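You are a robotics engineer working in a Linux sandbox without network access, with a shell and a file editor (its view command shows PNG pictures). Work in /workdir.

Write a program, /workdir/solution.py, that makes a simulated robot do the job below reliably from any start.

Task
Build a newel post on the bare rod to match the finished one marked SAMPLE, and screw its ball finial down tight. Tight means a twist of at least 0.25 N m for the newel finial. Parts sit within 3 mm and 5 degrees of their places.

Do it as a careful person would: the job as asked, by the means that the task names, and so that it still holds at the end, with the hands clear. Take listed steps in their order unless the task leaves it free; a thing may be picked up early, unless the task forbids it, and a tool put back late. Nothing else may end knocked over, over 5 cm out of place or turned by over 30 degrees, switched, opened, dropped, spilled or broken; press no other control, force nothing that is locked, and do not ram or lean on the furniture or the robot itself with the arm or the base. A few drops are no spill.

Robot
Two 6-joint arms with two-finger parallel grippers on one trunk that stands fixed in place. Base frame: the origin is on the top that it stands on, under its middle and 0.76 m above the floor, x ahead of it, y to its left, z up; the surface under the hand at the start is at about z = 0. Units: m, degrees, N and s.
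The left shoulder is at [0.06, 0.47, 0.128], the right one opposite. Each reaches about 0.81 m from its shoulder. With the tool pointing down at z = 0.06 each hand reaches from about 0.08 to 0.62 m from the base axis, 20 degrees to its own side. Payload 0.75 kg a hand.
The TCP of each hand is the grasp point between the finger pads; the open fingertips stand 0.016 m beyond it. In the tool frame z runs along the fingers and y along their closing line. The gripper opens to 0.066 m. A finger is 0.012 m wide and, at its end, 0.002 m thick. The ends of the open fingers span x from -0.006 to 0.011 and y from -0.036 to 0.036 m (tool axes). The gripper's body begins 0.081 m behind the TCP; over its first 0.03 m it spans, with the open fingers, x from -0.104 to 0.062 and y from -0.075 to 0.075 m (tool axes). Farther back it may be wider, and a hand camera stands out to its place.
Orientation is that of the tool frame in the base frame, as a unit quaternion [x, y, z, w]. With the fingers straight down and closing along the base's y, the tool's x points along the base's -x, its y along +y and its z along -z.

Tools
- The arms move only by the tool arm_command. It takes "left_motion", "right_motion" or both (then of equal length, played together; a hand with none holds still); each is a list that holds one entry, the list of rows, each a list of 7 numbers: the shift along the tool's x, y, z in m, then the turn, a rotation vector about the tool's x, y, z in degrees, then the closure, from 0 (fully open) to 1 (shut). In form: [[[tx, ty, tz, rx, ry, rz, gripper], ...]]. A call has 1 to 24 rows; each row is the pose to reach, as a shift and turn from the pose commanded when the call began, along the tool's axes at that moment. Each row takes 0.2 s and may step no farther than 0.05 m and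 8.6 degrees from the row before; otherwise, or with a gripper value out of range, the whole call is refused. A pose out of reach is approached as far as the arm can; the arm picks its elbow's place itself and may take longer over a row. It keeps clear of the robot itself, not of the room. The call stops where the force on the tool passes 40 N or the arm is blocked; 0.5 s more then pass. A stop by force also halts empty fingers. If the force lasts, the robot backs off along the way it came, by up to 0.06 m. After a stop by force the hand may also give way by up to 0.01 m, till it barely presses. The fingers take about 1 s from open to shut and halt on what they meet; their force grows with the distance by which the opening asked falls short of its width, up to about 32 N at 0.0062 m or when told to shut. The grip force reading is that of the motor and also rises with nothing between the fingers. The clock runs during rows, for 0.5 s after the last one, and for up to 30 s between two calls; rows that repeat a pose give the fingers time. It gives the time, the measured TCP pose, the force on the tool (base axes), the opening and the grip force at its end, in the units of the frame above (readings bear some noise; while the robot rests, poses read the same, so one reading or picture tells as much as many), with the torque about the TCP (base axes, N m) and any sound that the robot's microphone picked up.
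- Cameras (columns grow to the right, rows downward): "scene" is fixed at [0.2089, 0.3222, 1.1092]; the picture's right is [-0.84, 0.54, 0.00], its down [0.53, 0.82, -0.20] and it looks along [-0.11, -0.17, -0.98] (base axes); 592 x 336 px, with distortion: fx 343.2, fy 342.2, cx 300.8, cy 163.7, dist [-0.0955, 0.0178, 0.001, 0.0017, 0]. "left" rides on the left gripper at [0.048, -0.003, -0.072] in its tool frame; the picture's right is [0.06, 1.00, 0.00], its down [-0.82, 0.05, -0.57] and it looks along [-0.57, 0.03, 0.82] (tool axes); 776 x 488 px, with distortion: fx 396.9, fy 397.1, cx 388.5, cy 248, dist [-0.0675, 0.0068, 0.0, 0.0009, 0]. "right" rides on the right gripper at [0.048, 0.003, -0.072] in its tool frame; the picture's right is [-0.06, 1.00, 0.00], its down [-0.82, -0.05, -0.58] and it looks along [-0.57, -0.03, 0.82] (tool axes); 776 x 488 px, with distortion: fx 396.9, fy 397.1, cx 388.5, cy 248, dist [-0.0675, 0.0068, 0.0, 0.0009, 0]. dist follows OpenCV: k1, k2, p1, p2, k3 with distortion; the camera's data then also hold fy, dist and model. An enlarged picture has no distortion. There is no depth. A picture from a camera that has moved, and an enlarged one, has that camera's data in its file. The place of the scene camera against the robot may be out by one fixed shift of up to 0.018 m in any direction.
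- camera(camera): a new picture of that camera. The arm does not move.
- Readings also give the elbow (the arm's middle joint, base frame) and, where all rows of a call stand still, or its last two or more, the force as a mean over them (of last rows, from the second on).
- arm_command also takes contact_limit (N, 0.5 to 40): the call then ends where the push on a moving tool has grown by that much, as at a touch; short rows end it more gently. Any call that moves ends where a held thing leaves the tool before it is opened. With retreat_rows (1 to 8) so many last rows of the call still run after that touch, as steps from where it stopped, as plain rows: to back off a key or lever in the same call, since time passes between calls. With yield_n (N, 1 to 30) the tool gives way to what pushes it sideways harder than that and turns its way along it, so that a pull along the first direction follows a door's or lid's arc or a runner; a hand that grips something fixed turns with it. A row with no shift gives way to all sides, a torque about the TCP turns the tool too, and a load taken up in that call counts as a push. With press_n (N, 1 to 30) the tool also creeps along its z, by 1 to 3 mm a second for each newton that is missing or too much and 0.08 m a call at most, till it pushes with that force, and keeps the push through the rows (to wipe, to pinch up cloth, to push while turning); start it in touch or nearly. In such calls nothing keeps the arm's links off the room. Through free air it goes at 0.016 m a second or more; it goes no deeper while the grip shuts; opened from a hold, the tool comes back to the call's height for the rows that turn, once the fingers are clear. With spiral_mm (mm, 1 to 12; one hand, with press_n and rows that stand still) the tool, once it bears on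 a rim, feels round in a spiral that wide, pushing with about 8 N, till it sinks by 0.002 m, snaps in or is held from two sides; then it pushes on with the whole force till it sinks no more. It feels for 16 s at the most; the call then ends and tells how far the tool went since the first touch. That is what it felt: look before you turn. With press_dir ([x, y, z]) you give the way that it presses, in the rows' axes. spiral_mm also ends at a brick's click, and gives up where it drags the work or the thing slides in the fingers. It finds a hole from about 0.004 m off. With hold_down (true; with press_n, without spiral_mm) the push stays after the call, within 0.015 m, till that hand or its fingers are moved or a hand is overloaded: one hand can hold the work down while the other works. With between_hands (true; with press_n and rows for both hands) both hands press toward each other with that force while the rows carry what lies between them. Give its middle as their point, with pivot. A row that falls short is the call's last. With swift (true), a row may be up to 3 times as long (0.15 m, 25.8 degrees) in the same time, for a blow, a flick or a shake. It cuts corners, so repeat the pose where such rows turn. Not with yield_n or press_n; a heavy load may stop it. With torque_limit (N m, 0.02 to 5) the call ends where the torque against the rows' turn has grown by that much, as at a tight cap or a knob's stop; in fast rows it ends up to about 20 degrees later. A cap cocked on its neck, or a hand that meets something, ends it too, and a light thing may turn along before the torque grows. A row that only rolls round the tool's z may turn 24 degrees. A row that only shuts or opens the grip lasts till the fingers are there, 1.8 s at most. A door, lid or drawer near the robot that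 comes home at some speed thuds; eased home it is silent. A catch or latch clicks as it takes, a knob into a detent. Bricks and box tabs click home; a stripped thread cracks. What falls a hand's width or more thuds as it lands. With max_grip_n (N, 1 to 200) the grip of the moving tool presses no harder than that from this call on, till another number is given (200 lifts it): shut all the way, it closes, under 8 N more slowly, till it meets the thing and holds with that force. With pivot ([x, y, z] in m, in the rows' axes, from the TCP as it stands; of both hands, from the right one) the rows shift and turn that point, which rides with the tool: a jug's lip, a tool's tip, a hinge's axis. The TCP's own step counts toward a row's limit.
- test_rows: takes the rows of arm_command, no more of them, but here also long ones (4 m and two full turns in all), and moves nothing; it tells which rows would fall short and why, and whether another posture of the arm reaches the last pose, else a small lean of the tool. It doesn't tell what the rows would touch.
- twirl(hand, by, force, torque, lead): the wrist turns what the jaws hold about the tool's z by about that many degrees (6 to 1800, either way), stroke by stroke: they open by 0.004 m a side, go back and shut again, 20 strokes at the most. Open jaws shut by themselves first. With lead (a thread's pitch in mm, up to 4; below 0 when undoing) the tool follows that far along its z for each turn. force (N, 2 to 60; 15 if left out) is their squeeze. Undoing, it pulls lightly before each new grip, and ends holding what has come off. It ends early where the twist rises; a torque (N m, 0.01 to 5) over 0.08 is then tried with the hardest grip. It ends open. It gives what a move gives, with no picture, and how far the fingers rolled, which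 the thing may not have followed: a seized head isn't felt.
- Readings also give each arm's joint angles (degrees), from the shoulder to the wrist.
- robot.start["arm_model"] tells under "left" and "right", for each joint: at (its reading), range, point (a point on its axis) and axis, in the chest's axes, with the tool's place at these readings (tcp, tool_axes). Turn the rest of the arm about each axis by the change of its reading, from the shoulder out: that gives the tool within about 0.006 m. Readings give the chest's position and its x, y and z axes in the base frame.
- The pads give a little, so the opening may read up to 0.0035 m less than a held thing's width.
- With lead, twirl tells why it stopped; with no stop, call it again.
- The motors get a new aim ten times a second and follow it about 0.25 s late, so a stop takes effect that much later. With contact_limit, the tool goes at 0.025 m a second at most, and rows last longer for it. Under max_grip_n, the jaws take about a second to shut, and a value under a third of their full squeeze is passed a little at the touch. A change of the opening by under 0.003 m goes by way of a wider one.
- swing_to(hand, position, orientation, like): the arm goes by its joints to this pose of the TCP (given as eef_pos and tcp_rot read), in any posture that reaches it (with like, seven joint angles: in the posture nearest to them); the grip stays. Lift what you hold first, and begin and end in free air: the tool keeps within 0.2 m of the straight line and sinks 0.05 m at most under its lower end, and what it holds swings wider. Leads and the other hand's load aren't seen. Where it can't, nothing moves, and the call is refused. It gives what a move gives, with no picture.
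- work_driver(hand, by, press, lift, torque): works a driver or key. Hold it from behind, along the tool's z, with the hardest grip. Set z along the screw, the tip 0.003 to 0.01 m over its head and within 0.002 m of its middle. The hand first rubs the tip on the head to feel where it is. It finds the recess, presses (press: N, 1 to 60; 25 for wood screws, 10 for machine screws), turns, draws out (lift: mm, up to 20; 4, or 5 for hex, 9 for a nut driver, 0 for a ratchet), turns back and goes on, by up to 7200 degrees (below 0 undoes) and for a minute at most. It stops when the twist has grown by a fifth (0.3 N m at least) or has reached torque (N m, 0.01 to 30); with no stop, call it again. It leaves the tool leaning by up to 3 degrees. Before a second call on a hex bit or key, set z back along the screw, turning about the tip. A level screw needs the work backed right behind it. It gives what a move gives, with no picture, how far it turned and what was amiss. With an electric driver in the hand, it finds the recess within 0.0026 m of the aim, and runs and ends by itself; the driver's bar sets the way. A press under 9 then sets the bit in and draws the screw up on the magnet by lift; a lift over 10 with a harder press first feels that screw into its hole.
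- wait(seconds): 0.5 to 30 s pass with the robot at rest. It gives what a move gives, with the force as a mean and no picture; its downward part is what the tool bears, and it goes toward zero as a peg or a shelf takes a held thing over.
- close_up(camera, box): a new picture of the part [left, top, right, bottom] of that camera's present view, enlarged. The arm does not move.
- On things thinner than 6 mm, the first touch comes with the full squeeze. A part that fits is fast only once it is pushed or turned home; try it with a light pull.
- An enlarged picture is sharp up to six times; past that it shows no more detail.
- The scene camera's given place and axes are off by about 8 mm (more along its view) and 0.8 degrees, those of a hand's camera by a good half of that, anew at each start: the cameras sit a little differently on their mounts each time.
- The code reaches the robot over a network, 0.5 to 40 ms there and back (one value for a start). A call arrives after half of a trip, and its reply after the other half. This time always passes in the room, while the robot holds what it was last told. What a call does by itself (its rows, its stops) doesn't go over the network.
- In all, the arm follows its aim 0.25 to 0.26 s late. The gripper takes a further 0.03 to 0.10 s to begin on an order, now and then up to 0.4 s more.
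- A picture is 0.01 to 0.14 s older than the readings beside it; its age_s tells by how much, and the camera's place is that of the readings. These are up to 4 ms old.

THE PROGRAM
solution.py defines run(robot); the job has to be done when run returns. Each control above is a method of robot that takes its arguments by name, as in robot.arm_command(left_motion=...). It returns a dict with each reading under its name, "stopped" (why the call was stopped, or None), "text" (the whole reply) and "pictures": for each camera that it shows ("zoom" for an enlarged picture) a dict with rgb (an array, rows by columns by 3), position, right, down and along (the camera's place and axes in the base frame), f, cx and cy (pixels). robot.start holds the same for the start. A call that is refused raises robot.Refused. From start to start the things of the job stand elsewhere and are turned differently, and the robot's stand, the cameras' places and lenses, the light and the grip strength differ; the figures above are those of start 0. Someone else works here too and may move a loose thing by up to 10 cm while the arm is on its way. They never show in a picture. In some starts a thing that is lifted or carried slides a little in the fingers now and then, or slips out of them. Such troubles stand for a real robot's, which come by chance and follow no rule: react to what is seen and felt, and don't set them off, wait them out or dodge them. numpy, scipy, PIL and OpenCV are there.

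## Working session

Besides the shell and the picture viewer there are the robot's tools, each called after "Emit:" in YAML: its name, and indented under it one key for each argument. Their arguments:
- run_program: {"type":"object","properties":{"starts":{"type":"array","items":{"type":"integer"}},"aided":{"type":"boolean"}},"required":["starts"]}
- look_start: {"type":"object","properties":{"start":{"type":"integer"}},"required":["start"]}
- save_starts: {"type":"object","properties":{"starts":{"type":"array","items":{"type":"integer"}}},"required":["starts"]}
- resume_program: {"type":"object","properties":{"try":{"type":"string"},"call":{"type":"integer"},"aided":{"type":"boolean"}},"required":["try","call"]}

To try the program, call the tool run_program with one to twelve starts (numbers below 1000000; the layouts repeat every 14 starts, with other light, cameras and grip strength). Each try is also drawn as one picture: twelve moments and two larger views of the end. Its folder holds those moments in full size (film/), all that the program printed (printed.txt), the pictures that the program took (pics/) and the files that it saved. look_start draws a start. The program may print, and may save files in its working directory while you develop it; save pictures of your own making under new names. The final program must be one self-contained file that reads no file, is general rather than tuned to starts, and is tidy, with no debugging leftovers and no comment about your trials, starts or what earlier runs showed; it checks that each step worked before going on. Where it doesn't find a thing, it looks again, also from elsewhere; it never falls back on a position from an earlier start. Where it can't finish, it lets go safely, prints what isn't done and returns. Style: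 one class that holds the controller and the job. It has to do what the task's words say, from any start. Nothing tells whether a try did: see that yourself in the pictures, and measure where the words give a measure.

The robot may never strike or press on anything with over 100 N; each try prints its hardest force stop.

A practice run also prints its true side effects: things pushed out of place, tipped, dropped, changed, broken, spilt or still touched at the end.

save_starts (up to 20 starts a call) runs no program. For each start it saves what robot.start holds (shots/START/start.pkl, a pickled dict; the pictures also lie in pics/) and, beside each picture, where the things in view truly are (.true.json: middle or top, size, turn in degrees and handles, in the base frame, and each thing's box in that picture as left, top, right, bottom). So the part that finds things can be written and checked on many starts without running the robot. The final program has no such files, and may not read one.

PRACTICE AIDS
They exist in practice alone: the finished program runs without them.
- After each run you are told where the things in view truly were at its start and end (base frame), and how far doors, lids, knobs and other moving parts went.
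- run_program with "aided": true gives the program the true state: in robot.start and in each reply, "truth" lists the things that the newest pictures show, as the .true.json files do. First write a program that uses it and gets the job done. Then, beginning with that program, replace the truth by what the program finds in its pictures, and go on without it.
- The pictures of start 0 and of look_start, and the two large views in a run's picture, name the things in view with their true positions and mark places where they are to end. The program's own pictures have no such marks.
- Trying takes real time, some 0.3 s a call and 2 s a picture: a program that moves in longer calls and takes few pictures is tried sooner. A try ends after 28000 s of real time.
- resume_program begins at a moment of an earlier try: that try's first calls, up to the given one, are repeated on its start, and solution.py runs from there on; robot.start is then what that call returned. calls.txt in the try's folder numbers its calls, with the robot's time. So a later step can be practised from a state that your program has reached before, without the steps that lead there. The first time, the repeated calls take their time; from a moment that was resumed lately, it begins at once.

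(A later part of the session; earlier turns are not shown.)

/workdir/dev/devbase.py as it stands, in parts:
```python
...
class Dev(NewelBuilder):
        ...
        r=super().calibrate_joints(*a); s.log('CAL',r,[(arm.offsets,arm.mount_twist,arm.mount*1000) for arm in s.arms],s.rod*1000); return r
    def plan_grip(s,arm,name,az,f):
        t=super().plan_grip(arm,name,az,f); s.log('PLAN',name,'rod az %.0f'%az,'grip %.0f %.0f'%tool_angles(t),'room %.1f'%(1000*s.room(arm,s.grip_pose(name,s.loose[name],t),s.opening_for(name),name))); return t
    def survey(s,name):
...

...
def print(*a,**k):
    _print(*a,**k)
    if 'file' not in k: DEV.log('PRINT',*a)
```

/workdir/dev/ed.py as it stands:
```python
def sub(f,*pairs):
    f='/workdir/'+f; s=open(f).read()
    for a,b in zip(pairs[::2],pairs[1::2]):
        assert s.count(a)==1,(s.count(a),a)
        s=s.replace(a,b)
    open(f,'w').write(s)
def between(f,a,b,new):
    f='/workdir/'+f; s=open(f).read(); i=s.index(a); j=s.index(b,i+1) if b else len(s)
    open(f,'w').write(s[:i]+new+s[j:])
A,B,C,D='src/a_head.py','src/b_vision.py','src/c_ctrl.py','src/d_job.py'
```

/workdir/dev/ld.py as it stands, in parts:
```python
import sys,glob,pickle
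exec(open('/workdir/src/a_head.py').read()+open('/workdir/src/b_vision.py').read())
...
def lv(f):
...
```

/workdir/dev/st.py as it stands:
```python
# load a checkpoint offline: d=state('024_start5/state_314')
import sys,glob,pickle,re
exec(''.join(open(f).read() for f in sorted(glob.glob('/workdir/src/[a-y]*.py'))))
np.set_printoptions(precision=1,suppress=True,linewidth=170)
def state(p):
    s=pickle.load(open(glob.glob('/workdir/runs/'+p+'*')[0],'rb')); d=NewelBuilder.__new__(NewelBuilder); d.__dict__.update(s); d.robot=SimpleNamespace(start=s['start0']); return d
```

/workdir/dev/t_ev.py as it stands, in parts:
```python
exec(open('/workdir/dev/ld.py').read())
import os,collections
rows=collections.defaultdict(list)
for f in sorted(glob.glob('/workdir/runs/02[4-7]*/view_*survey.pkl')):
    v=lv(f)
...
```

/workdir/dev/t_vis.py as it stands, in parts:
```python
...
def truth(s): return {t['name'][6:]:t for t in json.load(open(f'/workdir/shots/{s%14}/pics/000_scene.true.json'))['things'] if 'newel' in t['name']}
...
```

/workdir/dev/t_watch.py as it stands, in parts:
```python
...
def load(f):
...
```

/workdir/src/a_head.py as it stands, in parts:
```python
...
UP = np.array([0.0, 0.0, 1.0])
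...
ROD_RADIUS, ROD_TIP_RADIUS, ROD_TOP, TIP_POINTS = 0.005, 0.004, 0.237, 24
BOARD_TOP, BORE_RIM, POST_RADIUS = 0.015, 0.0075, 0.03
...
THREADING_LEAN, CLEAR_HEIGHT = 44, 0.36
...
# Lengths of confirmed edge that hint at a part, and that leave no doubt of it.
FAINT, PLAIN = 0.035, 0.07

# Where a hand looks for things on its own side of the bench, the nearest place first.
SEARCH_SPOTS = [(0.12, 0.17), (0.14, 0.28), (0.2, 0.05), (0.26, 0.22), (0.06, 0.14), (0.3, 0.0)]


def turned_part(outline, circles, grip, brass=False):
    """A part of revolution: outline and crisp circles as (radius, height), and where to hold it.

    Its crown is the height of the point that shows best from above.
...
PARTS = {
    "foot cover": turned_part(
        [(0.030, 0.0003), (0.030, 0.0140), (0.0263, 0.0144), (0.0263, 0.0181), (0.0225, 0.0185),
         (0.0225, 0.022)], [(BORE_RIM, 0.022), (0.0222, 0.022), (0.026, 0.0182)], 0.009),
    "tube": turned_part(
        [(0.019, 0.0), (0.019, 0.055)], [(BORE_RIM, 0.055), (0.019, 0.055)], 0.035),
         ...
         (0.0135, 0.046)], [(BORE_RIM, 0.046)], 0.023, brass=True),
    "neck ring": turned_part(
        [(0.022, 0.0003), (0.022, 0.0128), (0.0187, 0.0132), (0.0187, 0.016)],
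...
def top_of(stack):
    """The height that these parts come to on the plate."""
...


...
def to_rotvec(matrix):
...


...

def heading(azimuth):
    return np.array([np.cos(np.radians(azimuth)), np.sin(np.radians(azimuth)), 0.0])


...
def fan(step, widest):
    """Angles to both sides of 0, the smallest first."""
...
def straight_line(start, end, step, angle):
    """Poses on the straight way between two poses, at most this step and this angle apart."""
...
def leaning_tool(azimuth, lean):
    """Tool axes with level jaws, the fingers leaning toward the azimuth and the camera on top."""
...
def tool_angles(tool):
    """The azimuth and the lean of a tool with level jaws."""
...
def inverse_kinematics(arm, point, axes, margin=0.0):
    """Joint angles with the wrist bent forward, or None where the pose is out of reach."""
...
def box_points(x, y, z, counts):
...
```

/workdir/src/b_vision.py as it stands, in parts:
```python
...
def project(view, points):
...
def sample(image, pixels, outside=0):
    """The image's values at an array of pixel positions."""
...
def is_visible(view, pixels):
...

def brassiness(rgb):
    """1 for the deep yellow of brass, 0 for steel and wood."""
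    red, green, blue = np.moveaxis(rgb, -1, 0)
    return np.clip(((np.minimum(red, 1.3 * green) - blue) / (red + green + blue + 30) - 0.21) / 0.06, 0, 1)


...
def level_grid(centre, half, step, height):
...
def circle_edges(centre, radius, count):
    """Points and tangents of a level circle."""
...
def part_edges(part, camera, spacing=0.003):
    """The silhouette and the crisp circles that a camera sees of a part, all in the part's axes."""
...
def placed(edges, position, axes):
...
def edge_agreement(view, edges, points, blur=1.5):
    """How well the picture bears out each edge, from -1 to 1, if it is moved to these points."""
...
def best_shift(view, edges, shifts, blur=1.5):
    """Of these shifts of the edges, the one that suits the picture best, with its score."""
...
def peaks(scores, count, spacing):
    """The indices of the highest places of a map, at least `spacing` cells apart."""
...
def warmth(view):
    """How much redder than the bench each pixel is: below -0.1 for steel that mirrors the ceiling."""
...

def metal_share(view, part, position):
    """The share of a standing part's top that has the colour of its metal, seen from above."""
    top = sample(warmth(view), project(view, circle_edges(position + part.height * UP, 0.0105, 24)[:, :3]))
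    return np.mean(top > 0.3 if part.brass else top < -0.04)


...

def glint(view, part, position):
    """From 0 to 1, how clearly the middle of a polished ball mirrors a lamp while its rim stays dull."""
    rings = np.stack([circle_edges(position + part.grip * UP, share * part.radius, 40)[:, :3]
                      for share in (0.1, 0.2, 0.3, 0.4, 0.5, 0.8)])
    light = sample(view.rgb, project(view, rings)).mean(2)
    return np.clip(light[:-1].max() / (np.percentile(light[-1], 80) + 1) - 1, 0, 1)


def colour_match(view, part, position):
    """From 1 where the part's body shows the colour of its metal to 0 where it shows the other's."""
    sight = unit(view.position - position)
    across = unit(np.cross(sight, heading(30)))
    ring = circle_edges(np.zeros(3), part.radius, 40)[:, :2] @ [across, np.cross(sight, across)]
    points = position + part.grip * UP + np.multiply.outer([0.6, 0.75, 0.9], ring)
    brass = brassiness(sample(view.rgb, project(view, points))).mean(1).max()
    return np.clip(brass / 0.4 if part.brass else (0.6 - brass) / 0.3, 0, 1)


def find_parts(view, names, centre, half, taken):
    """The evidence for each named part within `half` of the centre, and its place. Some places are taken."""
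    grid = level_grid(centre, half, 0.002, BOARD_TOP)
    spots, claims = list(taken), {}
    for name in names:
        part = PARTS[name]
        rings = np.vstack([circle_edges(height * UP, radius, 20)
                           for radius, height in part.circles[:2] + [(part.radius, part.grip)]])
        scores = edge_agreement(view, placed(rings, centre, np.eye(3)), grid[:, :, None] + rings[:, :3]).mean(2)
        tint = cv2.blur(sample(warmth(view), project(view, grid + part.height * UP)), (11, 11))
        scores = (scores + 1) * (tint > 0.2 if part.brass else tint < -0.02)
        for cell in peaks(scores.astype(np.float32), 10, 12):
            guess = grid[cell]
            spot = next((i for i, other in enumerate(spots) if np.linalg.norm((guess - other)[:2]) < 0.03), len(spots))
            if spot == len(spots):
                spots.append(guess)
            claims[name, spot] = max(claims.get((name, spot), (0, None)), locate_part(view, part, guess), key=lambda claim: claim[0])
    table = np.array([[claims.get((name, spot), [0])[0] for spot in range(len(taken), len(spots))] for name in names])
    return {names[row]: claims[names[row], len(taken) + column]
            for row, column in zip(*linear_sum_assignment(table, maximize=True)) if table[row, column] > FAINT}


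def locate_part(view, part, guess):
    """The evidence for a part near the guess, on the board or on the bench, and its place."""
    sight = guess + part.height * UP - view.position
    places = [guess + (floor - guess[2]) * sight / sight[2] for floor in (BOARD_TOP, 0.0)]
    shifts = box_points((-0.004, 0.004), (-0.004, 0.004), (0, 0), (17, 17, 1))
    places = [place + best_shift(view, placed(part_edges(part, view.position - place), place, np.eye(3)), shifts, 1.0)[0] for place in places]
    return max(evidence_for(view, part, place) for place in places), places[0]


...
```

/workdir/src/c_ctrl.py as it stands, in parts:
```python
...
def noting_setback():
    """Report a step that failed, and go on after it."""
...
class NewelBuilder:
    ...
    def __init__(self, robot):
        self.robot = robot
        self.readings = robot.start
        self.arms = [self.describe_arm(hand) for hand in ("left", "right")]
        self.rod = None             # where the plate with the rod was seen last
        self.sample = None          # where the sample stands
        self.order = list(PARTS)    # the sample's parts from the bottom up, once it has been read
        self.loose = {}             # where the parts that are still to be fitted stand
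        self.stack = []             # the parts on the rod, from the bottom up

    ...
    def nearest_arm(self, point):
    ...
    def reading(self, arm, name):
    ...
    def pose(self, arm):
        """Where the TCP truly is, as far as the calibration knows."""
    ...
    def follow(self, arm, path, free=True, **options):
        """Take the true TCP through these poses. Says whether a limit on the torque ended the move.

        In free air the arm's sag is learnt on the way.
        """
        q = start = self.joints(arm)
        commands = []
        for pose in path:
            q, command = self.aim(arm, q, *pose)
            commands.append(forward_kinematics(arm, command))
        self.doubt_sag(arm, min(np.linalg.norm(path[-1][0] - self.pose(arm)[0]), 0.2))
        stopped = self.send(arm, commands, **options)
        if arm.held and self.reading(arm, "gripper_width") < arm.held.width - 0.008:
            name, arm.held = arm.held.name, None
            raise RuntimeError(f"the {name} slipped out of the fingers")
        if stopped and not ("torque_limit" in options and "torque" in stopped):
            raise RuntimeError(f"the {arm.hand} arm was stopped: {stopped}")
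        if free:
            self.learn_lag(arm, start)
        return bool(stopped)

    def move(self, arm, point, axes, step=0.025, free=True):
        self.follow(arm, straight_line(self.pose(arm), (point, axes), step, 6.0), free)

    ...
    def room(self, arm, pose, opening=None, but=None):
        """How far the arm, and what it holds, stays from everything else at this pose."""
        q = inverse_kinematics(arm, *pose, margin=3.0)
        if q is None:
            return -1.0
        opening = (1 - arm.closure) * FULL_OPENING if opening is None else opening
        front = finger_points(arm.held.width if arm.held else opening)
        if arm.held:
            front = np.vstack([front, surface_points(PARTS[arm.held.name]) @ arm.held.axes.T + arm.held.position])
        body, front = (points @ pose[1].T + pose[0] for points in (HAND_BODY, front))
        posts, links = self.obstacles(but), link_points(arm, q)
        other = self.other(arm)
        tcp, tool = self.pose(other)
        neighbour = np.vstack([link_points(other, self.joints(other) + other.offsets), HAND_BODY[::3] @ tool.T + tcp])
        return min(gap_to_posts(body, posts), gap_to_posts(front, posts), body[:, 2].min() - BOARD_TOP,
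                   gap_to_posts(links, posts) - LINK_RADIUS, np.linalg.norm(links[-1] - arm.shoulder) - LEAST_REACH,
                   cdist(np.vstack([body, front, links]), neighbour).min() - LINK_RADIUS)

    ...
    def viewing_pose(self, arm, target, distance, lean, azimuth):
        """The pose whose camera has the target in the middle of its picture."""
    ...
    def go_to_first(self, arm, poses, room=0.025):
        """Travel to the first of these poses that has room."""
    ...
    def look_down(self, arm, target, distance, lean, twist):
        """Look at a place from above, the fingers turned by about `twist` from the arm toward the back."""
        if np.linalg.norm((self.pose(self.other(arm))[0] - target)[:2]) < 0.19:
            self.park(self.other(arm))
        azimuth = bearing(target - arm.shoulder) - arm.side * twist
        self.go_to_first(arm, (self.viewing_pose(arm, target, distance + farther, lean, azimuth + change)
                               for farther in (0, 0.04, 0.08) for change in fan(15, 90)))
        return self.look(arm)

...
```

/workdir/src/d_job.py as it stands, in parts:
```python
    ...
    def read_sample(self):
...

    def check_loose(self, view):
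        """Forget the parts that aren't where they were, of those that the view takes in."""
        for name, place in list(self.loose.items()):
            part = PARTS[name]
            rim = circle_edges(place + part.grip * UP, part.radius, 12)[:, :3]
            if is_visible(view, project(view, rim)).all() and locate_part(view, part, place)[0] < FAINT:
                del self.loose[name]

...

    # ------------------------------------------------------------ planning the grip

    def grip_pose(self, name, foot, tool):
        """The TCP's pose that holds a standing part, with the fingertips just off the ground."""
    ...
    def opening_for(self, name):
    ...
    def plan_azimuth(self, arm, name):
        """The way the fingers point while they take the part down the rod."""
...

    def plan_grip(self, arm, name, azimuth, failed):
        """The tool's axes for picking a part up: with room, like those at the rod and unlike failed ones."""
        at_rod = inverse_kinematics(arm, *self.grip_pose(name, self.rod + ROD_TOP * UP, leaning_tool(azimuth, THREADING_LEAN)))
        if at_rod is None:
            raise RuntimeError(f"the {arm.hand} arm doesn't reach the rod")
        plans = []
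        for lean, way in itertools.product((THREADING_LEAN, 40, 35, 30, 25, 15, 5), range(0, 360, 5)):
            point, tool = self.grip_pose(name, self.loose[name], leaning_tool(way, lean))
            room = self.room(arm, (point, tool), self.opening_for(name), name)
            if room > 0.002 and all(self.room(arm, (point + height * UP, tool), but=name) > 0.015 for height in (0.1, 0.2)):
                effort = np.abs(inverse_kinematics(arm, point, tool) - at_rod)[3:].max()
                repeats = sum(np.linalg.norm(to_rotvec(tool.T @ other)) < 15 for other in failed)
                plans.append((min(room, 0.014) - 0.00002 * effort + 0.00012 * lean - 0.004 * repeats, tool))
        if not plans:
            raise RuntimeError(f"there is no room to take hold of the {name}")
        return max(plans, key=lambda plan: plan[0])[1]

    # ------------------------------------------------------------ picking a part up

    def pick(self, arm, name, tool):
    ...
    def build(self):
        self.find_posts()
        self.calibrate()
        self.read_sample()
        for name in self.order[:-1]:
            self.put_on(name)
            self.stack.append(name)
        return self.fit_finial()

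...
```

```bash
cd /workdir && awk '$1>=268 && $1<=295' runs/027_start11/dev.log | sed 's/stops so far.*//' | cut -c1-200
```

```text
268 pick>settle l t 458.3 p [ 40.1 265.2  30.9] az 70 lean 24.8 F [1.1, 11.3, -1.0] Mz -0.05 w 65.7 0.1  
269 pick>set_jaws l t 459.8 p [ 39.7 264.2  30.9] az 70 lean 25.0 F [2.0, 8.1, -0.4] Mz 0.05 w 49.7 32.5 {'max_grip_n': 200} 
271 pick>rise l t 462.5 p [ 40.2 264.1 194. ] az 70 lean 24.8 F [-1.7, 0.0, -8.6] Mz 0.07 w 49.3 31.8  
272 bring_over_rod>travel l t 467.9 p [144.7 -15.3 296.7] az -140 lean 24.0 F [-7.2, 17.7, -11.6] Mz -0.13 w 49.3 32.1  
273 bring_over_rod>travel l t 468.6 p [155.2 -27.4 287.1] az -134 lean 24.7 F [-8.4, 19.0, -12.2] Mz -0.08 w 49.3 31.3  
274 fit_post [154.1 -26.9   0.1] tip [154.4 -29.1 237.1] yaw 0.5 0.92 rod 0.89 plate 0.93
275 bring_over_rod l t 469.8 p [157.6 -25.5 271.7] az -134 lean 25.0 F [8.3, -21.9, 9.5] Mz -0.12 w 49.3 31.4  
276 fit_crown [0.4 0.2 0.5] 0.89
277 fit_tip [0.2 0.6 1.9] 0.80
277 fit_from_side [-1.2  1.2  0.2] [ 0.1 -0.3 -0. ] 0.76 col 0.8
277 WATCH True corr [0.1 0.1 0. ] tip [ 0.1  0.1 -0.2] [ 0.2 -0.2 -0. ] foot-tip [-0.8 -2.  17.7] tilt 1.1 true (array([ 0., -2., 17.]), 1)
278 thread l t 471.3 p [158.4 -23.9 262.7] az -135 lean 25.0 F [7.5, -21.4, 8.7] Mz -0.11 w 49.3 31.6  
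279 fit_crown [0.4 0.3 0.5] 0.89
280 fit_tip [-0.3  0.2  0.1] 0.71
280 fit_from_side [-0.9  0.9  0.5] [-0.6 -0.2  0. ] 0.75 col 0.8
280 WATCH True corr [-0. -0. -0.] tip [-0.  -0.  -0.5] [-0.2  0.2  0. ] foot-tip [-0.  -0.4  9.3] tilt 0.9 true (array([ 0., -1.,  9.]), 1)
281 thread>settle l t 472.7 p [158.2 -22.7 257.4] az -135 lean 25.3 F [9.6, -20.4, 8.3] Mz -0.17 w 49.3 31.3  
282 thread l t 475.0 p [157.6 -22.6 240.5] az -135 lean 25.2 F [8.3, -18.6, 7.7] Mz -0.1 w 49.3 32.0  
283 fit_crown [0.4 0.2 0.6] 0.88
284 fit_from_side [-0.9  1.5 -0.6] [ 0.3 -0.4  0. ] 0.49 col 0.8
284 WATCH True corr [0.1 0.1 0. ] tip [-0.2 -0.2  0.6] [ 0.4 -0.4 -0. ] foot-tip [ -0.5   0.9 -13.6] tilt 0.4 true (array([  0.,   1., -13.]), 0)
285 lower l t 476.8 p [157.8 -22.5 230.6] az -135 lean 25.5 F [7.4, -21.0, 5.9] Mz -0.11 w 49.3 31.7  
286 lower>pivot_held>set_jaws l t 478.1 p [158.  -22.2 230.4] az -135 lean 25.6 F [5.5, -15.6, 3.8] Mz -0.11 w 49.9 6.8 {'max_grip_n': 5} 
287 lower>pivot_held l t 481.5 p [160.3 -20.6 228. ] az -135 lean 44.6 F [8.7, -17.3, 3.2] Mz -0.2 w 49.9 7.0  
288 lower>pivot_held>set_jaws l t 482.8 p [160.3 -20.7 228.1] az -135 lean 44.8 F [8.1, -15.5, 2.2] Mz -0.19 w 49.1 30.4 {'max_grip_n': 200} 
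289 lower l t 484.8 p [160.4 -20.7 209.2] az -134 lean 45.5 F [3.2, -4.7, 11.9] Mz -0.23 w 49.1 30.9  
289 PRINT Setback: the collar stuck on the rod.
290 free_hand>set_jaws l t 486.3 p [160.2 -20.  201.7] az -134 lean 45.1 F [1.6, -1.4, 4.5] Mz -0.21 w 65.9 0.1 {'max_grip_n': 200} heard: thud | 
291 free_hand l t 488.4 p [188.6  11.9 246. ] az -134 lean 45.0 F [-1.3, 0.4, -7.5] Mz 0.2 w 65.9 0.1  
292 free_hand>rise l t 489.4 p [188.6  12.2 270.8] az -134 lean 45.0 F [-0.8, 0.0, -7.9] Mz 0.19 w 65.9 0.1  
293 is_fitted>watch_post>travel r t 490.5 p [ 306.  -182.3  220.4] az -45 lean -34.3 F [-11.6, -6.2, -4.9] Mz -0.17 w 65.8 0.1  
294 fit_post [153.2 -26.8  -1.1] tip [149.3 -24.5 235.8] yaw 0.5 0.83 rod 0.79 plate 0.97
295 fit_from_side [-0.8 -0.4 -5.6] [-0.  -0.4  0. ] 0.85 col 1.0
295 HEIGHT collar -0.6
295 ===== urn real 1208
```

```bash
cd /workdir; cat > dev/t_false.py <<'EOF'
exec(open('/workdir/dev/ld.py').read())
import os,collections
from multiprocessing import Pool
def feats(v,part,p):
    edges=placed(part_edges(part,v.position-p,.002),p,np.eye(3))
    vis=is_visible(v,project(v,edges[:,:3])); edges=edges[vis]
    ag=edge_agreement(v,edges,edges[:,:3],1.0)
    disc=np.vstack([circle_edges(p+part.grip*UP,s*part.radius,24)[:,:3] for s in (.3,.5,.7)])
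    w=sample(warmth(v),project(v,disc))
    return ag.mean(),.002*(ag-.2).sum(),glint(v,part,p),colour_match(v,part,p),metal_share(v,part,p),np.median(w),np.mean(w<-.03),vis.mean()
def one(f):
    v=lv(f); out=[]
    c=v.position+v.axes[:,2]*v.position[2]/-v.axes[2,2]
    grid=level_grid(c,.22,.002,BOARD_TOP)
    for n in ('finial','collar','neck ring'):
        part=PARTS[n]
        rings=np.vstack([circle_edges(h*UP,r,20) for r,h in part.circles[:2]+[(part.radius,part.grip)]])
        sc=edge_agreement(v,placed(rings,c,np.eye(3)),grid[:,:,None]+rings[:,:3]).mean(2)
        for k,cell in enumerate(peaks((sc+1).astype(np.float32),25,12)):
            p=grid[cell]
            p=p+best_shift(v,placed(part_edges(part,v.position-p),p,np.eye(3)),box_points((-.004,.004),(-.004,.004),(0,0),(17,17,1)),1.0)[0]
            near=[m for m in list(PARTS) if m in v.truth and np.linalg.norm(p[:2]-v.truth[m]['centre'][:2])<.02]
            out.append((f,n,k,near[0] if near else '',p,feats(v,part,p)))
    return out
fs=sorted(glob.glob('/workdir/runs/02[4-7]*/view_*survey.pkl'))[::2]
with Pool(2) as P: R=sum(P.map(one,fs),[])
pickle.dump(R,open('/tmp/false.pkl','wb'))
EOF
time python3 dev/t_false.py 2>&1 | tail -3
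```

```text
real	3m25.697s
user	5m15.956s
sys	1m14.968s
```

```bash
cd /workdir && python3 - <<'EOF'
import pickle,numpy as np,collections
np.set_printoptions(precision=2,suppress=True,linewidth=170)
R=pickle.load(open('/tmp/false.pkl','rb'))
for n in ('finial','collar','neck ring'):
    T=[r for r in R if r[1]==n and r[3]==n and r[5][-1]>.8]; F=[r for r in R if r[1]==n and r[3]=='']
    print(n,len(T),len(F),'rank of true',np.percentile([r[2] for r in T],[50,80,95,100]))
    print('  cols: agree length glint colour share tint cool vis')
    for q in (0,5,50): print('  T',q,np.percentile([r[5] for r in T],q,axis=0))
    def ev(f):
        l=f[1]+(0.04*f[2] if n=='finial' else 0)
        return l*f[3]*(1 if n=='collar' else min(2*f[4],1))
    F.sort(key=lambda r:-ev(r[5]))
    seen=[]
    for r in F:
        if any(np.linalg.norm(r[4]-s)<.03 for s in seen): continue
        seen.append(r[4]); print('  F %.3f'%ev(r[5]),r[4][:2],np.array(r[5]),r[0][14:42])
        if len(seen)>9: break
    print('  T ev',np.percentile([ev(r[5]) for r in T],[0,5,20,50])*1000)
    O=[r for r in R if r[1]==n and r[3] not in ('',n)]
    print('  other parts',{m:round(max(ev(r[5]) for r in O if r[3]==m),3) for m in set(r[3] for r in O)})
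EOF
```

```text
finial 132 4188 rank of true [2.   4.   6.45 8.  ]
  cols: agree length glint colour share tint cool vis
  T 0 [ 0.17 -0.    0.32  1.    0.33 -0.13  0.46  0.81]
  T 5 [ 0.27  0.02  0.64  1.    0.69 -0.12  0.79  1.  ]
  T 50 [ 0.43  0.04  0.94  1.    0.88 -0.11  0.85  1.  ]
  F 0.104 [0.44 0.45] [ 0.63  0.09  0.26  1.    1.   -0.11  1.    1.  ] 027_start11/view_525_survey-
  F 0.104 [0.31 0.28] [ 0.6   0.09  0.36  1.    0.54 -0.03  0.56  1.  ] 027_start13/view_030_survey-
  F 0.094 [0.35 0.48] [ 0.61  0.07  0.7   1.    0.54 -0.06  0.54  1.  ] 027_start11/view_525_survey-
  F 0.080 [0.09 0.13] [ 0.59  0.08  0.    1.    1.   -0.15  1.    1.  ] 026_start8/view_083_survey-s
  F 0.079 [0.4  0.35] [ 0.49  0.07  0.32  1.    0.83 -0.07  0.85  1.  ] 027_start12/view_409_survey-
  F 0.076 [0.06 0.13] [ 0.5   0.08  0.01  1.    0.88 -0.13  0.94  1.  ] 027_start8/view_049_survey-s
  F 0.074 [0.39 0.21] [ 0.74  0.06  0.3   1.    0.62 -0.03  0.56  0.57] 027_start8/view_218_survey-s
  F 0.065 [0.03 0.28] [ 0.53  0.07  0.    0.87  0.58 -0.21  0.72  1.  ] 027_start8/view_029_survey-s
  F 0.064 [ 0.13 -0.05] [ 0.29  0.02  1.    1.    0.62 -0.17  0.89  1.  ] 027_start1/view_269_survey-s
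  F 0.058 [ 0.14 -0.  ] [ 0.38  0.05  0.3   1.    0.58 -0.16  0.97  1.  ] 027_start10/view_219_survey-
  T ev [ 5.42 51.09 60.41 81.03]
  other parts {'urn': np.float64(0.046), 'bead': np.float64(0.026), 'collar': np.float64(0.05), 'neck ring': np.float64(0.047), 'foot cover': np.float64(0.083), 'tube': np.float64(0.028)}
collar 35 4045 rank of true [2. 3. 3. 4.]
  cols: agree length glint colour share tint cool vis
  T 0 [ 0.37  0.06  0.    0.47  0.   -0.24  0.    0.83]
  T 5 [ 0.37  0.06  0.    0.72  0.   -0.22  0.    0.84]
  T 50 [0.43 0.09 0.   1.   0.21 0.29 0.26 1.  ]
  F 0.077 [-0.06  0.21] [ 0.43  0.08  0.04  0.92  0.   -0.16  0.74  1.  ] 027_start8/view_290_survey-s
  F 0.025 [ 0.08 -0.36] [ 0.36  0.03  0.21  0.94  0.   -0.03  0.5   0.45] 025_start5/view_413_survey-s
  F 0.019 [ 0.11 -0.08] [0.27 0.02 0.79 1.   0.   0.   0.22 0.73] 027_start4/view_424_survey-s
  F 0.016 [ 0.12 -0.33] [ 0.29  0.03  0.09  0.47  0.   -0.15  0.92  1.  ] 025_start5/view_489_survey-s
  F 0.015 [0.06 0.02] [0.24 0.02 0.59 1.   0.29 0.35 0.38 1.  ] 025_start5/view_449_survey-s
  F 0.009 [0.17 0.02] [ 0.29  0.03  0.    0.32  0.   -0.05  0.57  0.87] 025_start5/view_377_survey-s
  F 0.007 [ 0.1 -0.3] [ 0.23  0.01  0.16  0.93  0.   -0.03  0.51  0.76] 027_start11/view_207_survey-
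  F 0.001 [ 0.15 -0.32] [ 0.21  0.    0.29  0.32  0.   -0.16  0.94  1.  ] 027_start8/view_308_survey-s
  F 0.000 [0.33 0.28] [ 0.31  0.04  0.    0.    0.   -0.02  0.33  1.  ] 024_start3/view_023_survey-s
  F -0.000 [0.01 0.01] [ 0.08 -0.04  0.26  0.    0.   -0.24  1.    1.  ] 024_start3/view_023_survey-s
  T ev [44.9  47.99 63.11 84.39]
  other parts {'urn': np.float64(0.0), 'bead': np.float64(0.05), 'finial': np.float64(0.0), 'neck ring': np.float64(0.0), 'foot cover': np.float64(0.016), 'tube': np.float64(0.0)}
neck ring 106 4069 rank of true [0. 1. 3. 8.]
  cols: agree length glint colour share tint cool vis
  T 0 [ 0.23  0.01  0.    1.    1.   -0.32  0.89  0.83]
  T 5 [ 0.36  0.05  0.    1.    1.   -0.3   1.    0.95]
  T 50 [ 0.42  0.07  0.    1.    1.   -0.23  1.    1.  ]
  F 0.130 [-0.06  0.21] [ 0.6   0.13  0.01  1.    1.   -0.21  0.72  1.  ] 027_start8/view_290_survey-s
  F 0.110 [0.43 0.45] [ 0.54  0.11  0.46  1.    1.   -0.11  0.99  1.  ] 027_start2/view_423_survey-s
  F 0.106 [0.33 0.48] [0.55 0.12 0.27 1.   0.46 0.02 0.39 1.  ] 027_start2/view_359_survey-s
  F 0.068 [0.16 0.21] [ 0.41  0.07  0.    1.    1.   -0.25  1.    1.  ] 027_start8/view_334_survey-s
  F 0.051 [0.17 0.29] [ 0.36  0.05  0.    1.    1.   -0.21  1.    1.  ] 025_start0/view_070_survey-s
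  F 0.047 [0.33 0.29] [ 0.51  0.05  0.4   1.    0.75 -0.06  0.89  0.45] 027_start11/view_050_survey-
  F 0.037 [0.39 0.22] [ 0.5   0.04  0.    1.    0.92 -0.08  1.    0.38] 027_start10/view_301_survey-
  F 0.031 [ 0.14 -0.31] [ 0.41  0.03  0.19  1.    1.   -0.16  1.    0.46] 027_start8/view_348_survey-s
  F 0.028 [0.03 0.28] [0.36 0.03 0.38 0.97 0.46 0.08 0.46 0.6 ] 026_start8/view_087_survey-s
  F 0.023 [0.4  0.34] [ 0.27  0.02  0.    1.    1.   -0.07  1.    1.  ] 027_start12/view_409_survey-
  T ev [ 9.72 51.79 62.32 70.77]
  other parts {'urn': np.float64(0.059), 'bead': np.float64(0.008), 'finial': np.float64(0.02), 'collar': np.float64(0.111), 'foot cover': np.float64(0.071), 'tube': np.float64(0.066)}
```

```bash
cd /workdir && cat > /tmp/e.py <<'EOF'
exec(open('/workdir/dev/ed.py').read())
sub(C,'''        self.go_to_first(arm, (self.viewing_pose(arm, target, distance + farther, lean, azimuth + change)
                               for farther in (0, 0.04, 0.08) for change in fan(15, 90)))''','''        self.go_to_first(arm, (self.viewing_pose(arm, target, distance + farther, lean + more, azimuth + change)
                               for more in (0, 10, 20) for farther in (0, 0.04, 0.08) for change in fan(15, 90)))''',
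'''        self.stack = []  ''','''        self.last_seen = {}         # about where each part was last, on the bench or in a hand
        self.stack = []  ''',
'''        if arm.held and self.reading(arm, "gripper_width") < arm.held.width - 0.008:
            name, arm.held = arm.held.name, None
            raise RuntimeError(f"the {name} slipped out of the fingers")
''','''        if arm.held:
            name = arm.held.name
            self.last_seen[name] = self.pose(arm)[0]
            if self.reading(arm, "gripper_width") < arm.held.width - 0.008:
                arm.held = None
                raise RuntimeError(f"the {name} slipped out of the fingers")
''','''    def move(self, arm, point, axes, step=0.025, free=True):
        self.follow(arm, straight_line(self.pose(arm), (point, axes), step, 6.0), free)''','''    def move(self, arm, point, axes, step=0.025, **options):
        self.follow(arm, straight_line(self.pose(arm), (point, axes), step, 6.0), **options)''')
between(B,'def metal_share(','def glint(','''def steel_share(view, part, position):
    """The share of a standing part's top that has the colour of steel, seen from above."""
    top = sample(warmth(view), project(view, circle_edges(position + part.height * UP, 0.0105, 24)[:, :3]))
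    return np.mean(top < -0.04)


def evidence_for(view, part, position):
    """The length of the part's edges that a view from above bears out, less what it belies."""
    spacing = 0.002
    edges = placed(part_edges(part, view.position - position, spacing), position, np.eye(3))
    edges = edges[is_visible(view, project(view, edges[:, :3]))]
    length = spacing * (edge_agreement(view, edges, edges[:, :3], 1.0) - 0.2).sum()
    if not part.circles:
        length = (length + 0.04) * np.clip(2 * glint(view, part, position) - 0.2, 0, 1)
    if not part.brass:
        length *= np.clip((steel_share(view, part, position) - 0.4) / 0.3, 0, 1)
    return length * colour_match(view, part, position, (0.6, 0.75, 0.9, 1.0, 1.1))


''')
sub(B,'def colour_match(view, part, position):','def colour_match(view, part, position, radii=(0.6, 0.75, 0.9)):','np.multiply.outer([0.6, 0.75, 0.9], ring)','np.multiply.outer(radii, ring)')
between(B,'def find_parts(','def locate_part(','''def find_parts(view, centres, reach, taken):
    """The evidence for each named part within reach of its centre, and its place. Some places are taken."""
    spots, claims, names = list(taken), {}, list(centres)
    for name, centre in centres.items():
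        part, grid = PARTS[name], level_grid(centre, reach, 0.002, BOARD_TOP)
        rings = np.vstack([circle_edges(height * UP, radius, 20)
                           for radius, height in part.circles[:2] + [(part.radius, part.grip)]])
        scores = edge_agreement(view, placed(rings, centre, np.eye(3)), grid[:, :, None] + rings[:, :3]).mean(2)
        scores *= np.linalg.norm((grid - centre)[..., :2], axis=2) < reach
        for cell in peaks(scores.astype(np.float32), 12, 12):
            claim = locate_part(view, part, grid[cell])
            spot = next((i for i, place in enumerate(spots) if level_distance(place, claim[1]) < 0.03), len(spots))
            if spot == len(spots):
                spots.append(claim[1])
            if claim[0] > claims.get((name, spot), [0])[0]:
                claims[name, spot] = claim
    free = range(len(taken), len(spots))
    table = np.array([[claims.get((name, spot), [0])[0] for spot in free] for name in names])
    return {names[row]: claims[names[row], free[column]]
            for row, column in zip(*linear_sum_assignment(table, maximize=True)) if table[row, column] > FAINT}


''')
sub(B,'''def brassiness(''','''def mask_post(view, foot, stack):
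    """Mark the part of a view that the parts on a rod hide."""
    rims = np.vstack([circle_edges(foot + height * UP, POST_RADIUS, 12) for height in (0, top_of(stack))])
    cv2.fillConvexPoly(view.blind, cv2.convexHull(project(view, rims[:, :3]).astype(np.int32)), 1)


def brassiness(''')
sub(A,'''def heading(''','''def level_distance(a, b):
    return np.hypot(*(a[:2] - b[:2]))


def heading(''')
between(D,'    def check_loose(','    # ------------------------------------------------------------ planning the grip','''    def look_over(self, spot, twist):
        """A view from above of the bench round this spot, with the two posts masked."""
        view = self.look_down(self.nearest_arm(spot), spot * [1, 1, 0], 0.38, 40, twist)
        mask_post(view, self.rod, self.stack)
        mask_post(view, self.sample, self.order)
        return view

    def find_kit(self):
        """Look over the bench until most of the parts are seen together."""
        side = -np.sign(self.sample[1])
        for sign, (x, y) in itertools.product((side, -side), SEARCH_SPOTS):
            with noting_setback():
                spot = np.array([x, sign * y, 0])
                found = find_parts(self.look_over(spot, 35), dict.fromkeys(self.order, spot), 0.2, [])
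                places = [place for strength, place in found.values() if strength > PLAIN]
                if len(places) >= 4:
                    self.last_seen = dict.fromkeys(self.order, np.median(places, axis=0))
                    return
        raise RuntimeError("the parts aren't to be seen on the bench")

    def check_loose(self, view):
        """Forget the parts that aren't where they were, of those that the view takes in."""
        for name, place in list(self.loose.items()):
            part = PARTS[name]
            rim = circle_edges(place + part.grip * UP, part.radius, 12)[:, :3]
            if is_visible(view, project(view, rim)).all() and locate_part(view, part, place)[0] < FAINT:
                del self.loose[name]

    def survey(self, name):
        """Look for the named part round where it was last, and for the others too. Says whether it was found."""
        wanted = [other for other in self.order if other not in self.stack]
        evidence = dict.fromkeys(self.loose, PLAIN)

        def unsure():
            return [other for other in wanted if other not in self.loose or evidence[other] < PLAIN]

        for count, offset in enumerate(SURVEY_OFFSETS):
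            focus = [name] if name in unsure() else unsure() or wanted
            spot = np.mean([self.last_seen[other] for other in focus], axis=0) + offset
            with noting_setback():
                view = self.look_over(spot, 35 + 45 * (count % 2))
                self.check_loose(view)
                centres = {other: self.last_seen[other] for other in unsure()}
                taken = [place for other, place in self.loose.items() if other not in centres]
                for other, (strength, place) in find_parts(view, centres, 0.18 + 0.01 * count, taken).items():
                    if other not in self.loose or strength > evidence[other]:
                        evidence[other], self.loose[other] = strength, place
            if not unsure() or (name in self.loose and count >= 2):
                self.last_seen.update(self.loose)
                return True
        print(f"The {name} isn't to be seen on the bench.")
        return False

''')
sub(B,'''    table = np.array([[claims.get((name, spot), [0])[0] for spot in free] for name in names])''','''    table = np.array([[claims.get((name, spot), [0])[0] for spot in free] for name in names], ndmin=2)''')
sub(A,'''(0.06, 0.14), (0.3, 0.0)]
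''','''(0.06, 0.14), (0.3, 0.0)]

# Where it looks for a part, one view after the other, from where the part was last.
SURVEY_OFFSETS = np.array([(0, 0, 0), (0, 0, 0), (0.05, 0.05, 0), (-0.1, 0, 0), (0.12, 0, 0), (0, -0.12, 0),
                           (0, 0.12, 0)])
''')
sub(D,'''        self.read_sample()
''','''        self.read_sample()
        self.find_kit()
''')
EOF
python3 /tmp/e.py && cat > dev/t_find.py <<'EOF'
exec(open('/workdir/dev/ld.py').read())
import os,collections,time
from multiprocessing import Pool
cv2.setNumThreads(1)
def one(f):
    v=lv(f); out=[]; T=v.truth
    if 'foot plate' in T: mask_post(v,np.r_[T['foot plate']['centre'][:2],0],v.stack)
    mask_post(v,np.array([.13,-.31,0]),list(PARTS))
    names=[n for n in PARTS if n not in v.stack]; c=np.array([.1,.2,0])+np.random.default_rng(len(f)).normal(0,.02,3)*[1,1,0]
    found=find_parts(v,dict.fromkeys(names,c),.2,[])
    for n in names:
        if n not in T: continue
        p=np.r_[T[n]['centre'][:2],BOARD_TOP]; part=PARTS[n]
        vis=is_visible(v,project(v,circle_edges(p+part.grip*UP,part.radius,12)[:,:3])).mean()
        if T[n]['foot_top_z'][0]>.02 or level_distance(p,c)>.19: vis=0
        if n in found: out.append((f,n,'ok' if level_distance(found[n][1],p)<.025 else 'FALSE',found[n][0],vis,found[n][1]))
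        elif vis==1: out.append((f,n,'MISS',0,vis,p))
    return out
fs=sorted(glob.glob('/workdir/runs/'+sys.argv[1]+'/view_*survey.pkl'))[::int(sys.argv[2])]
with Pool(2) as P: R=sum(P.map(one,fs),[])
for n in PARTS:
    ok=[r[3] for r in R if r[1]==n and r[2]=='ok' and r[4]==1]
    print(n,len(ok),np.percentile(ok,[0,5,20,50])*1000 if ok else '')
for r in R:
    if r[2]!='ok': print(r[0][14:42],r[1],r[2],'%.3f vis %.1f'%r[3:5],r[5]*1000)
EOF
time OMP_NUM_THREADS=1 python3 dev/t_find.py '02[4-7]*' 2
```

```text
foot cover 38 [ 65.7  73.9 104.3 122.7]
tube 51 [ 79.6  81.9 101.4 116.5]
collar 32 [69.9 77.2 87.2 95.4]
urn 90 [ 73.8  97.3 137.8 154.3]
bead 91 [123.9 128.8 136.3 141. ]
neck ring 104 [37.1 58.9 70.3 76.9]
finial 128 [42.8 54.9 66.2 82. ]
025_start5/view_467_survey-s finial MISS 0.000 vis 1.0 [170. 115.  15.]
027_start4/view_225_survey-s finial FALSE 0.037 vis 0.0 [38.  27.6 15. ]
027_start8/view_156_survey-s urn FALSE 0.039 vis 0.4 [ 41.  176.6  15. ]
027_start8/view_218_survey-s urn FALSE 0.044 vis 0.4 [ 39.5 166.6  15. ]
027_start8/view_294_survey-s urn FALSE 0.040 vis 0.4 [ 39.  168.1  15. ]
027_start8/view_298_survey-s finial FALSE 0.043 vis 0.2 [166.5 190.1  15. ]
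027_start8/view_326_survey-s finial MISS 0.000 vis 1.0 [157. 110.  15.]
real	3m42.427s
user	5m47.374s
sys	1m0.933s
```

```bash
cd /workdir && cat > /tmp/e.py <<'EOF'
exec(open('/workdir/dev/ed.py').read())
sub(A,'FAINT, PLAIN = 0.035, 0.07','FAINT, PLAIN = 0.046, 0.06')
between(D,'    def plan_grip(','    # ------------------------------------------------------------ picking','''    def plan_grip(self, arm, name, azimuth, failed):
        """The tool's axes for picking a part up: with room, like those at the rod and unlike failed ones."""
        plans = []
        for lean in (THREADING_LEAN, 40, 35, 30, 25, 15, 5):
            over_rod = self.grip_pose(name, self.rod + (ROD_TOP + 0.046) * UP, leaning_tool(azimuth, lean))
            if self.room(arm, over_rod) < 0.008:
                continue
            for way in range(0, 360, 5):
                point, tool = self.grip_pose(name, self.loose[name], leaning_tool(way, lean))
                room = self.room(arm, (point, tool), self.opening_for(name), name)
                if room > 0.002 and all(self.room(arm, (point + z * UP, tool), but=name) > 0.015 for z in (0.1, 0.2)):
                    effort = np.abs(inverse_kinematics(arm, point, tool) - inverse_kinematics(arm, *over_rod))[3:].max()
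                    repeats = sum(np.linalg.norm(to_rotvec(tool.T @ other)) < 15 for other in failed)
                    plans.append((min(room, 0.014) - 0.00002 * effort + 0.00012 * lean - 0.004 * repeats, tool))
        if not plans:
            raise RuntimeError(f"there is no room to take hold of the {name}")
        return max(plans, key=lambda plan: plan[0])[1]

''')
EOF
python3 /tmp/e.py && cat > dev/t_mc.py <<'EOF'
exec(open('/workdir/dev/st.py').read())
from multiprocessing import Pool
import collections
def one(seed):
    rng=np.random.default_rng(seed)
    d=state('027_start%d/state_*foot_cover'%rng.choice([1,9,10,20,2,11,12,13])); T=d.tr
    names=list(PARTS); k=rng.integers(7); d.stack=names[:k]; name=names[k]
    base={n:np.r_[T[n]['centre'][:2],BOARD_TOP] for n in names}; c=np.mean(list(base.values()),0)
    d.loose={n:base[n] for n in names[k:]}; d.rod=np.r_[T['foot plate']['centre'][:2],0]
    m=name if rng.random()<.5 else rng.choice(names[k:]+['plate','plate'])
    for _ in range(100):
        s=heading(rng.uniform(0,360))*rng.uniform(.02,.1)
        if m=='plate':
            p=d.rod+s
            if np.hypot(*p[:2])>.09 and p[1]+.07<c[1]-.115: d.rod=p; break
        else:
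            p=base[m]+s
            if abs(p[0]-c[0])<.1 and abs(p[1]-c[1])<.1 and all(level_distance(p,q)>PARTS[m].radius+PARTS[n].radius+.003 for n,q in d.loose.items() if n!=m): d.loose[m]=p; break
    arm=d.arms[0]; arm.closure=0
    az=d.plan_azimuth(arm,name)
    r=min(d.room(arm,d.grip_pose(name,d.rod+h*UP,leaning_tool(az,44)),d.opening_for(name),'post') for h in np.linspace(top_of(d.stack)+.008,ROD_TOP+.03,5))
    try:
        t=d.plan_grip(arm,name,az,[]); return name,m,round(tool_angles(t)[1]),1000*d.room(arm,d.grip_pose(name,d.loose[name],t),d.opening_for(name),name),r*1000,d.rod*1000,d.loose.get(m)
    except RuntimeError as e: return name,m,None,-99,r*1000,d.rod*1000,d.loose.get(m)
with Pool(2) as P: R=P.map(one,range(400))
print(collections.Counter(r[2] for r in R))
for r in R:
    if r[3]<7 or r[4]<6: print(r[:3],'%.0f rod %.0f'%r[3:5],r[5],r[6] is not None and r[6]*1000)
EOF
time OMP_NUM_THREADS=1 python3 dev/t_mc.py
```

```text
Counter({44: 233, 40: 119, 35: 18, 25: 13, 30: 7, None: 6, 15: 4})
('tube', 'tube', 25) 5 rod 46 [147. -18.   0.] [118.5 259.9  15. ]
('finial', np.str_('plate'), None) -99 rod 59 [ 183.9 -108.8    0. ] False
('foot cover', np.str_('plate'), None) -99 rod 15 [ 168.3 -106.8    0. ] False
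('urn', np.str_('plate'), None) -99 rod 61 [147.1 -98.6   0. ] False
('urn', np.str_('plate'), None) -99 rod 50 [  98.3 -102.9    0. ] False
('collar', 'collar', 44) 6 rod 65 [145. -24.   0.] [ 14.4 221.9  15. ]
('neck ring', np.str_('plate'), None) -99 rod 57 [ 136.1 -130.     0. ] False
('finial', np.str_('plate'), None) -99 rod 55 [ 178.9 -115.6    0. ] False
real	3m17.494s
user	6m13.474s
sys	0m0.438s
```

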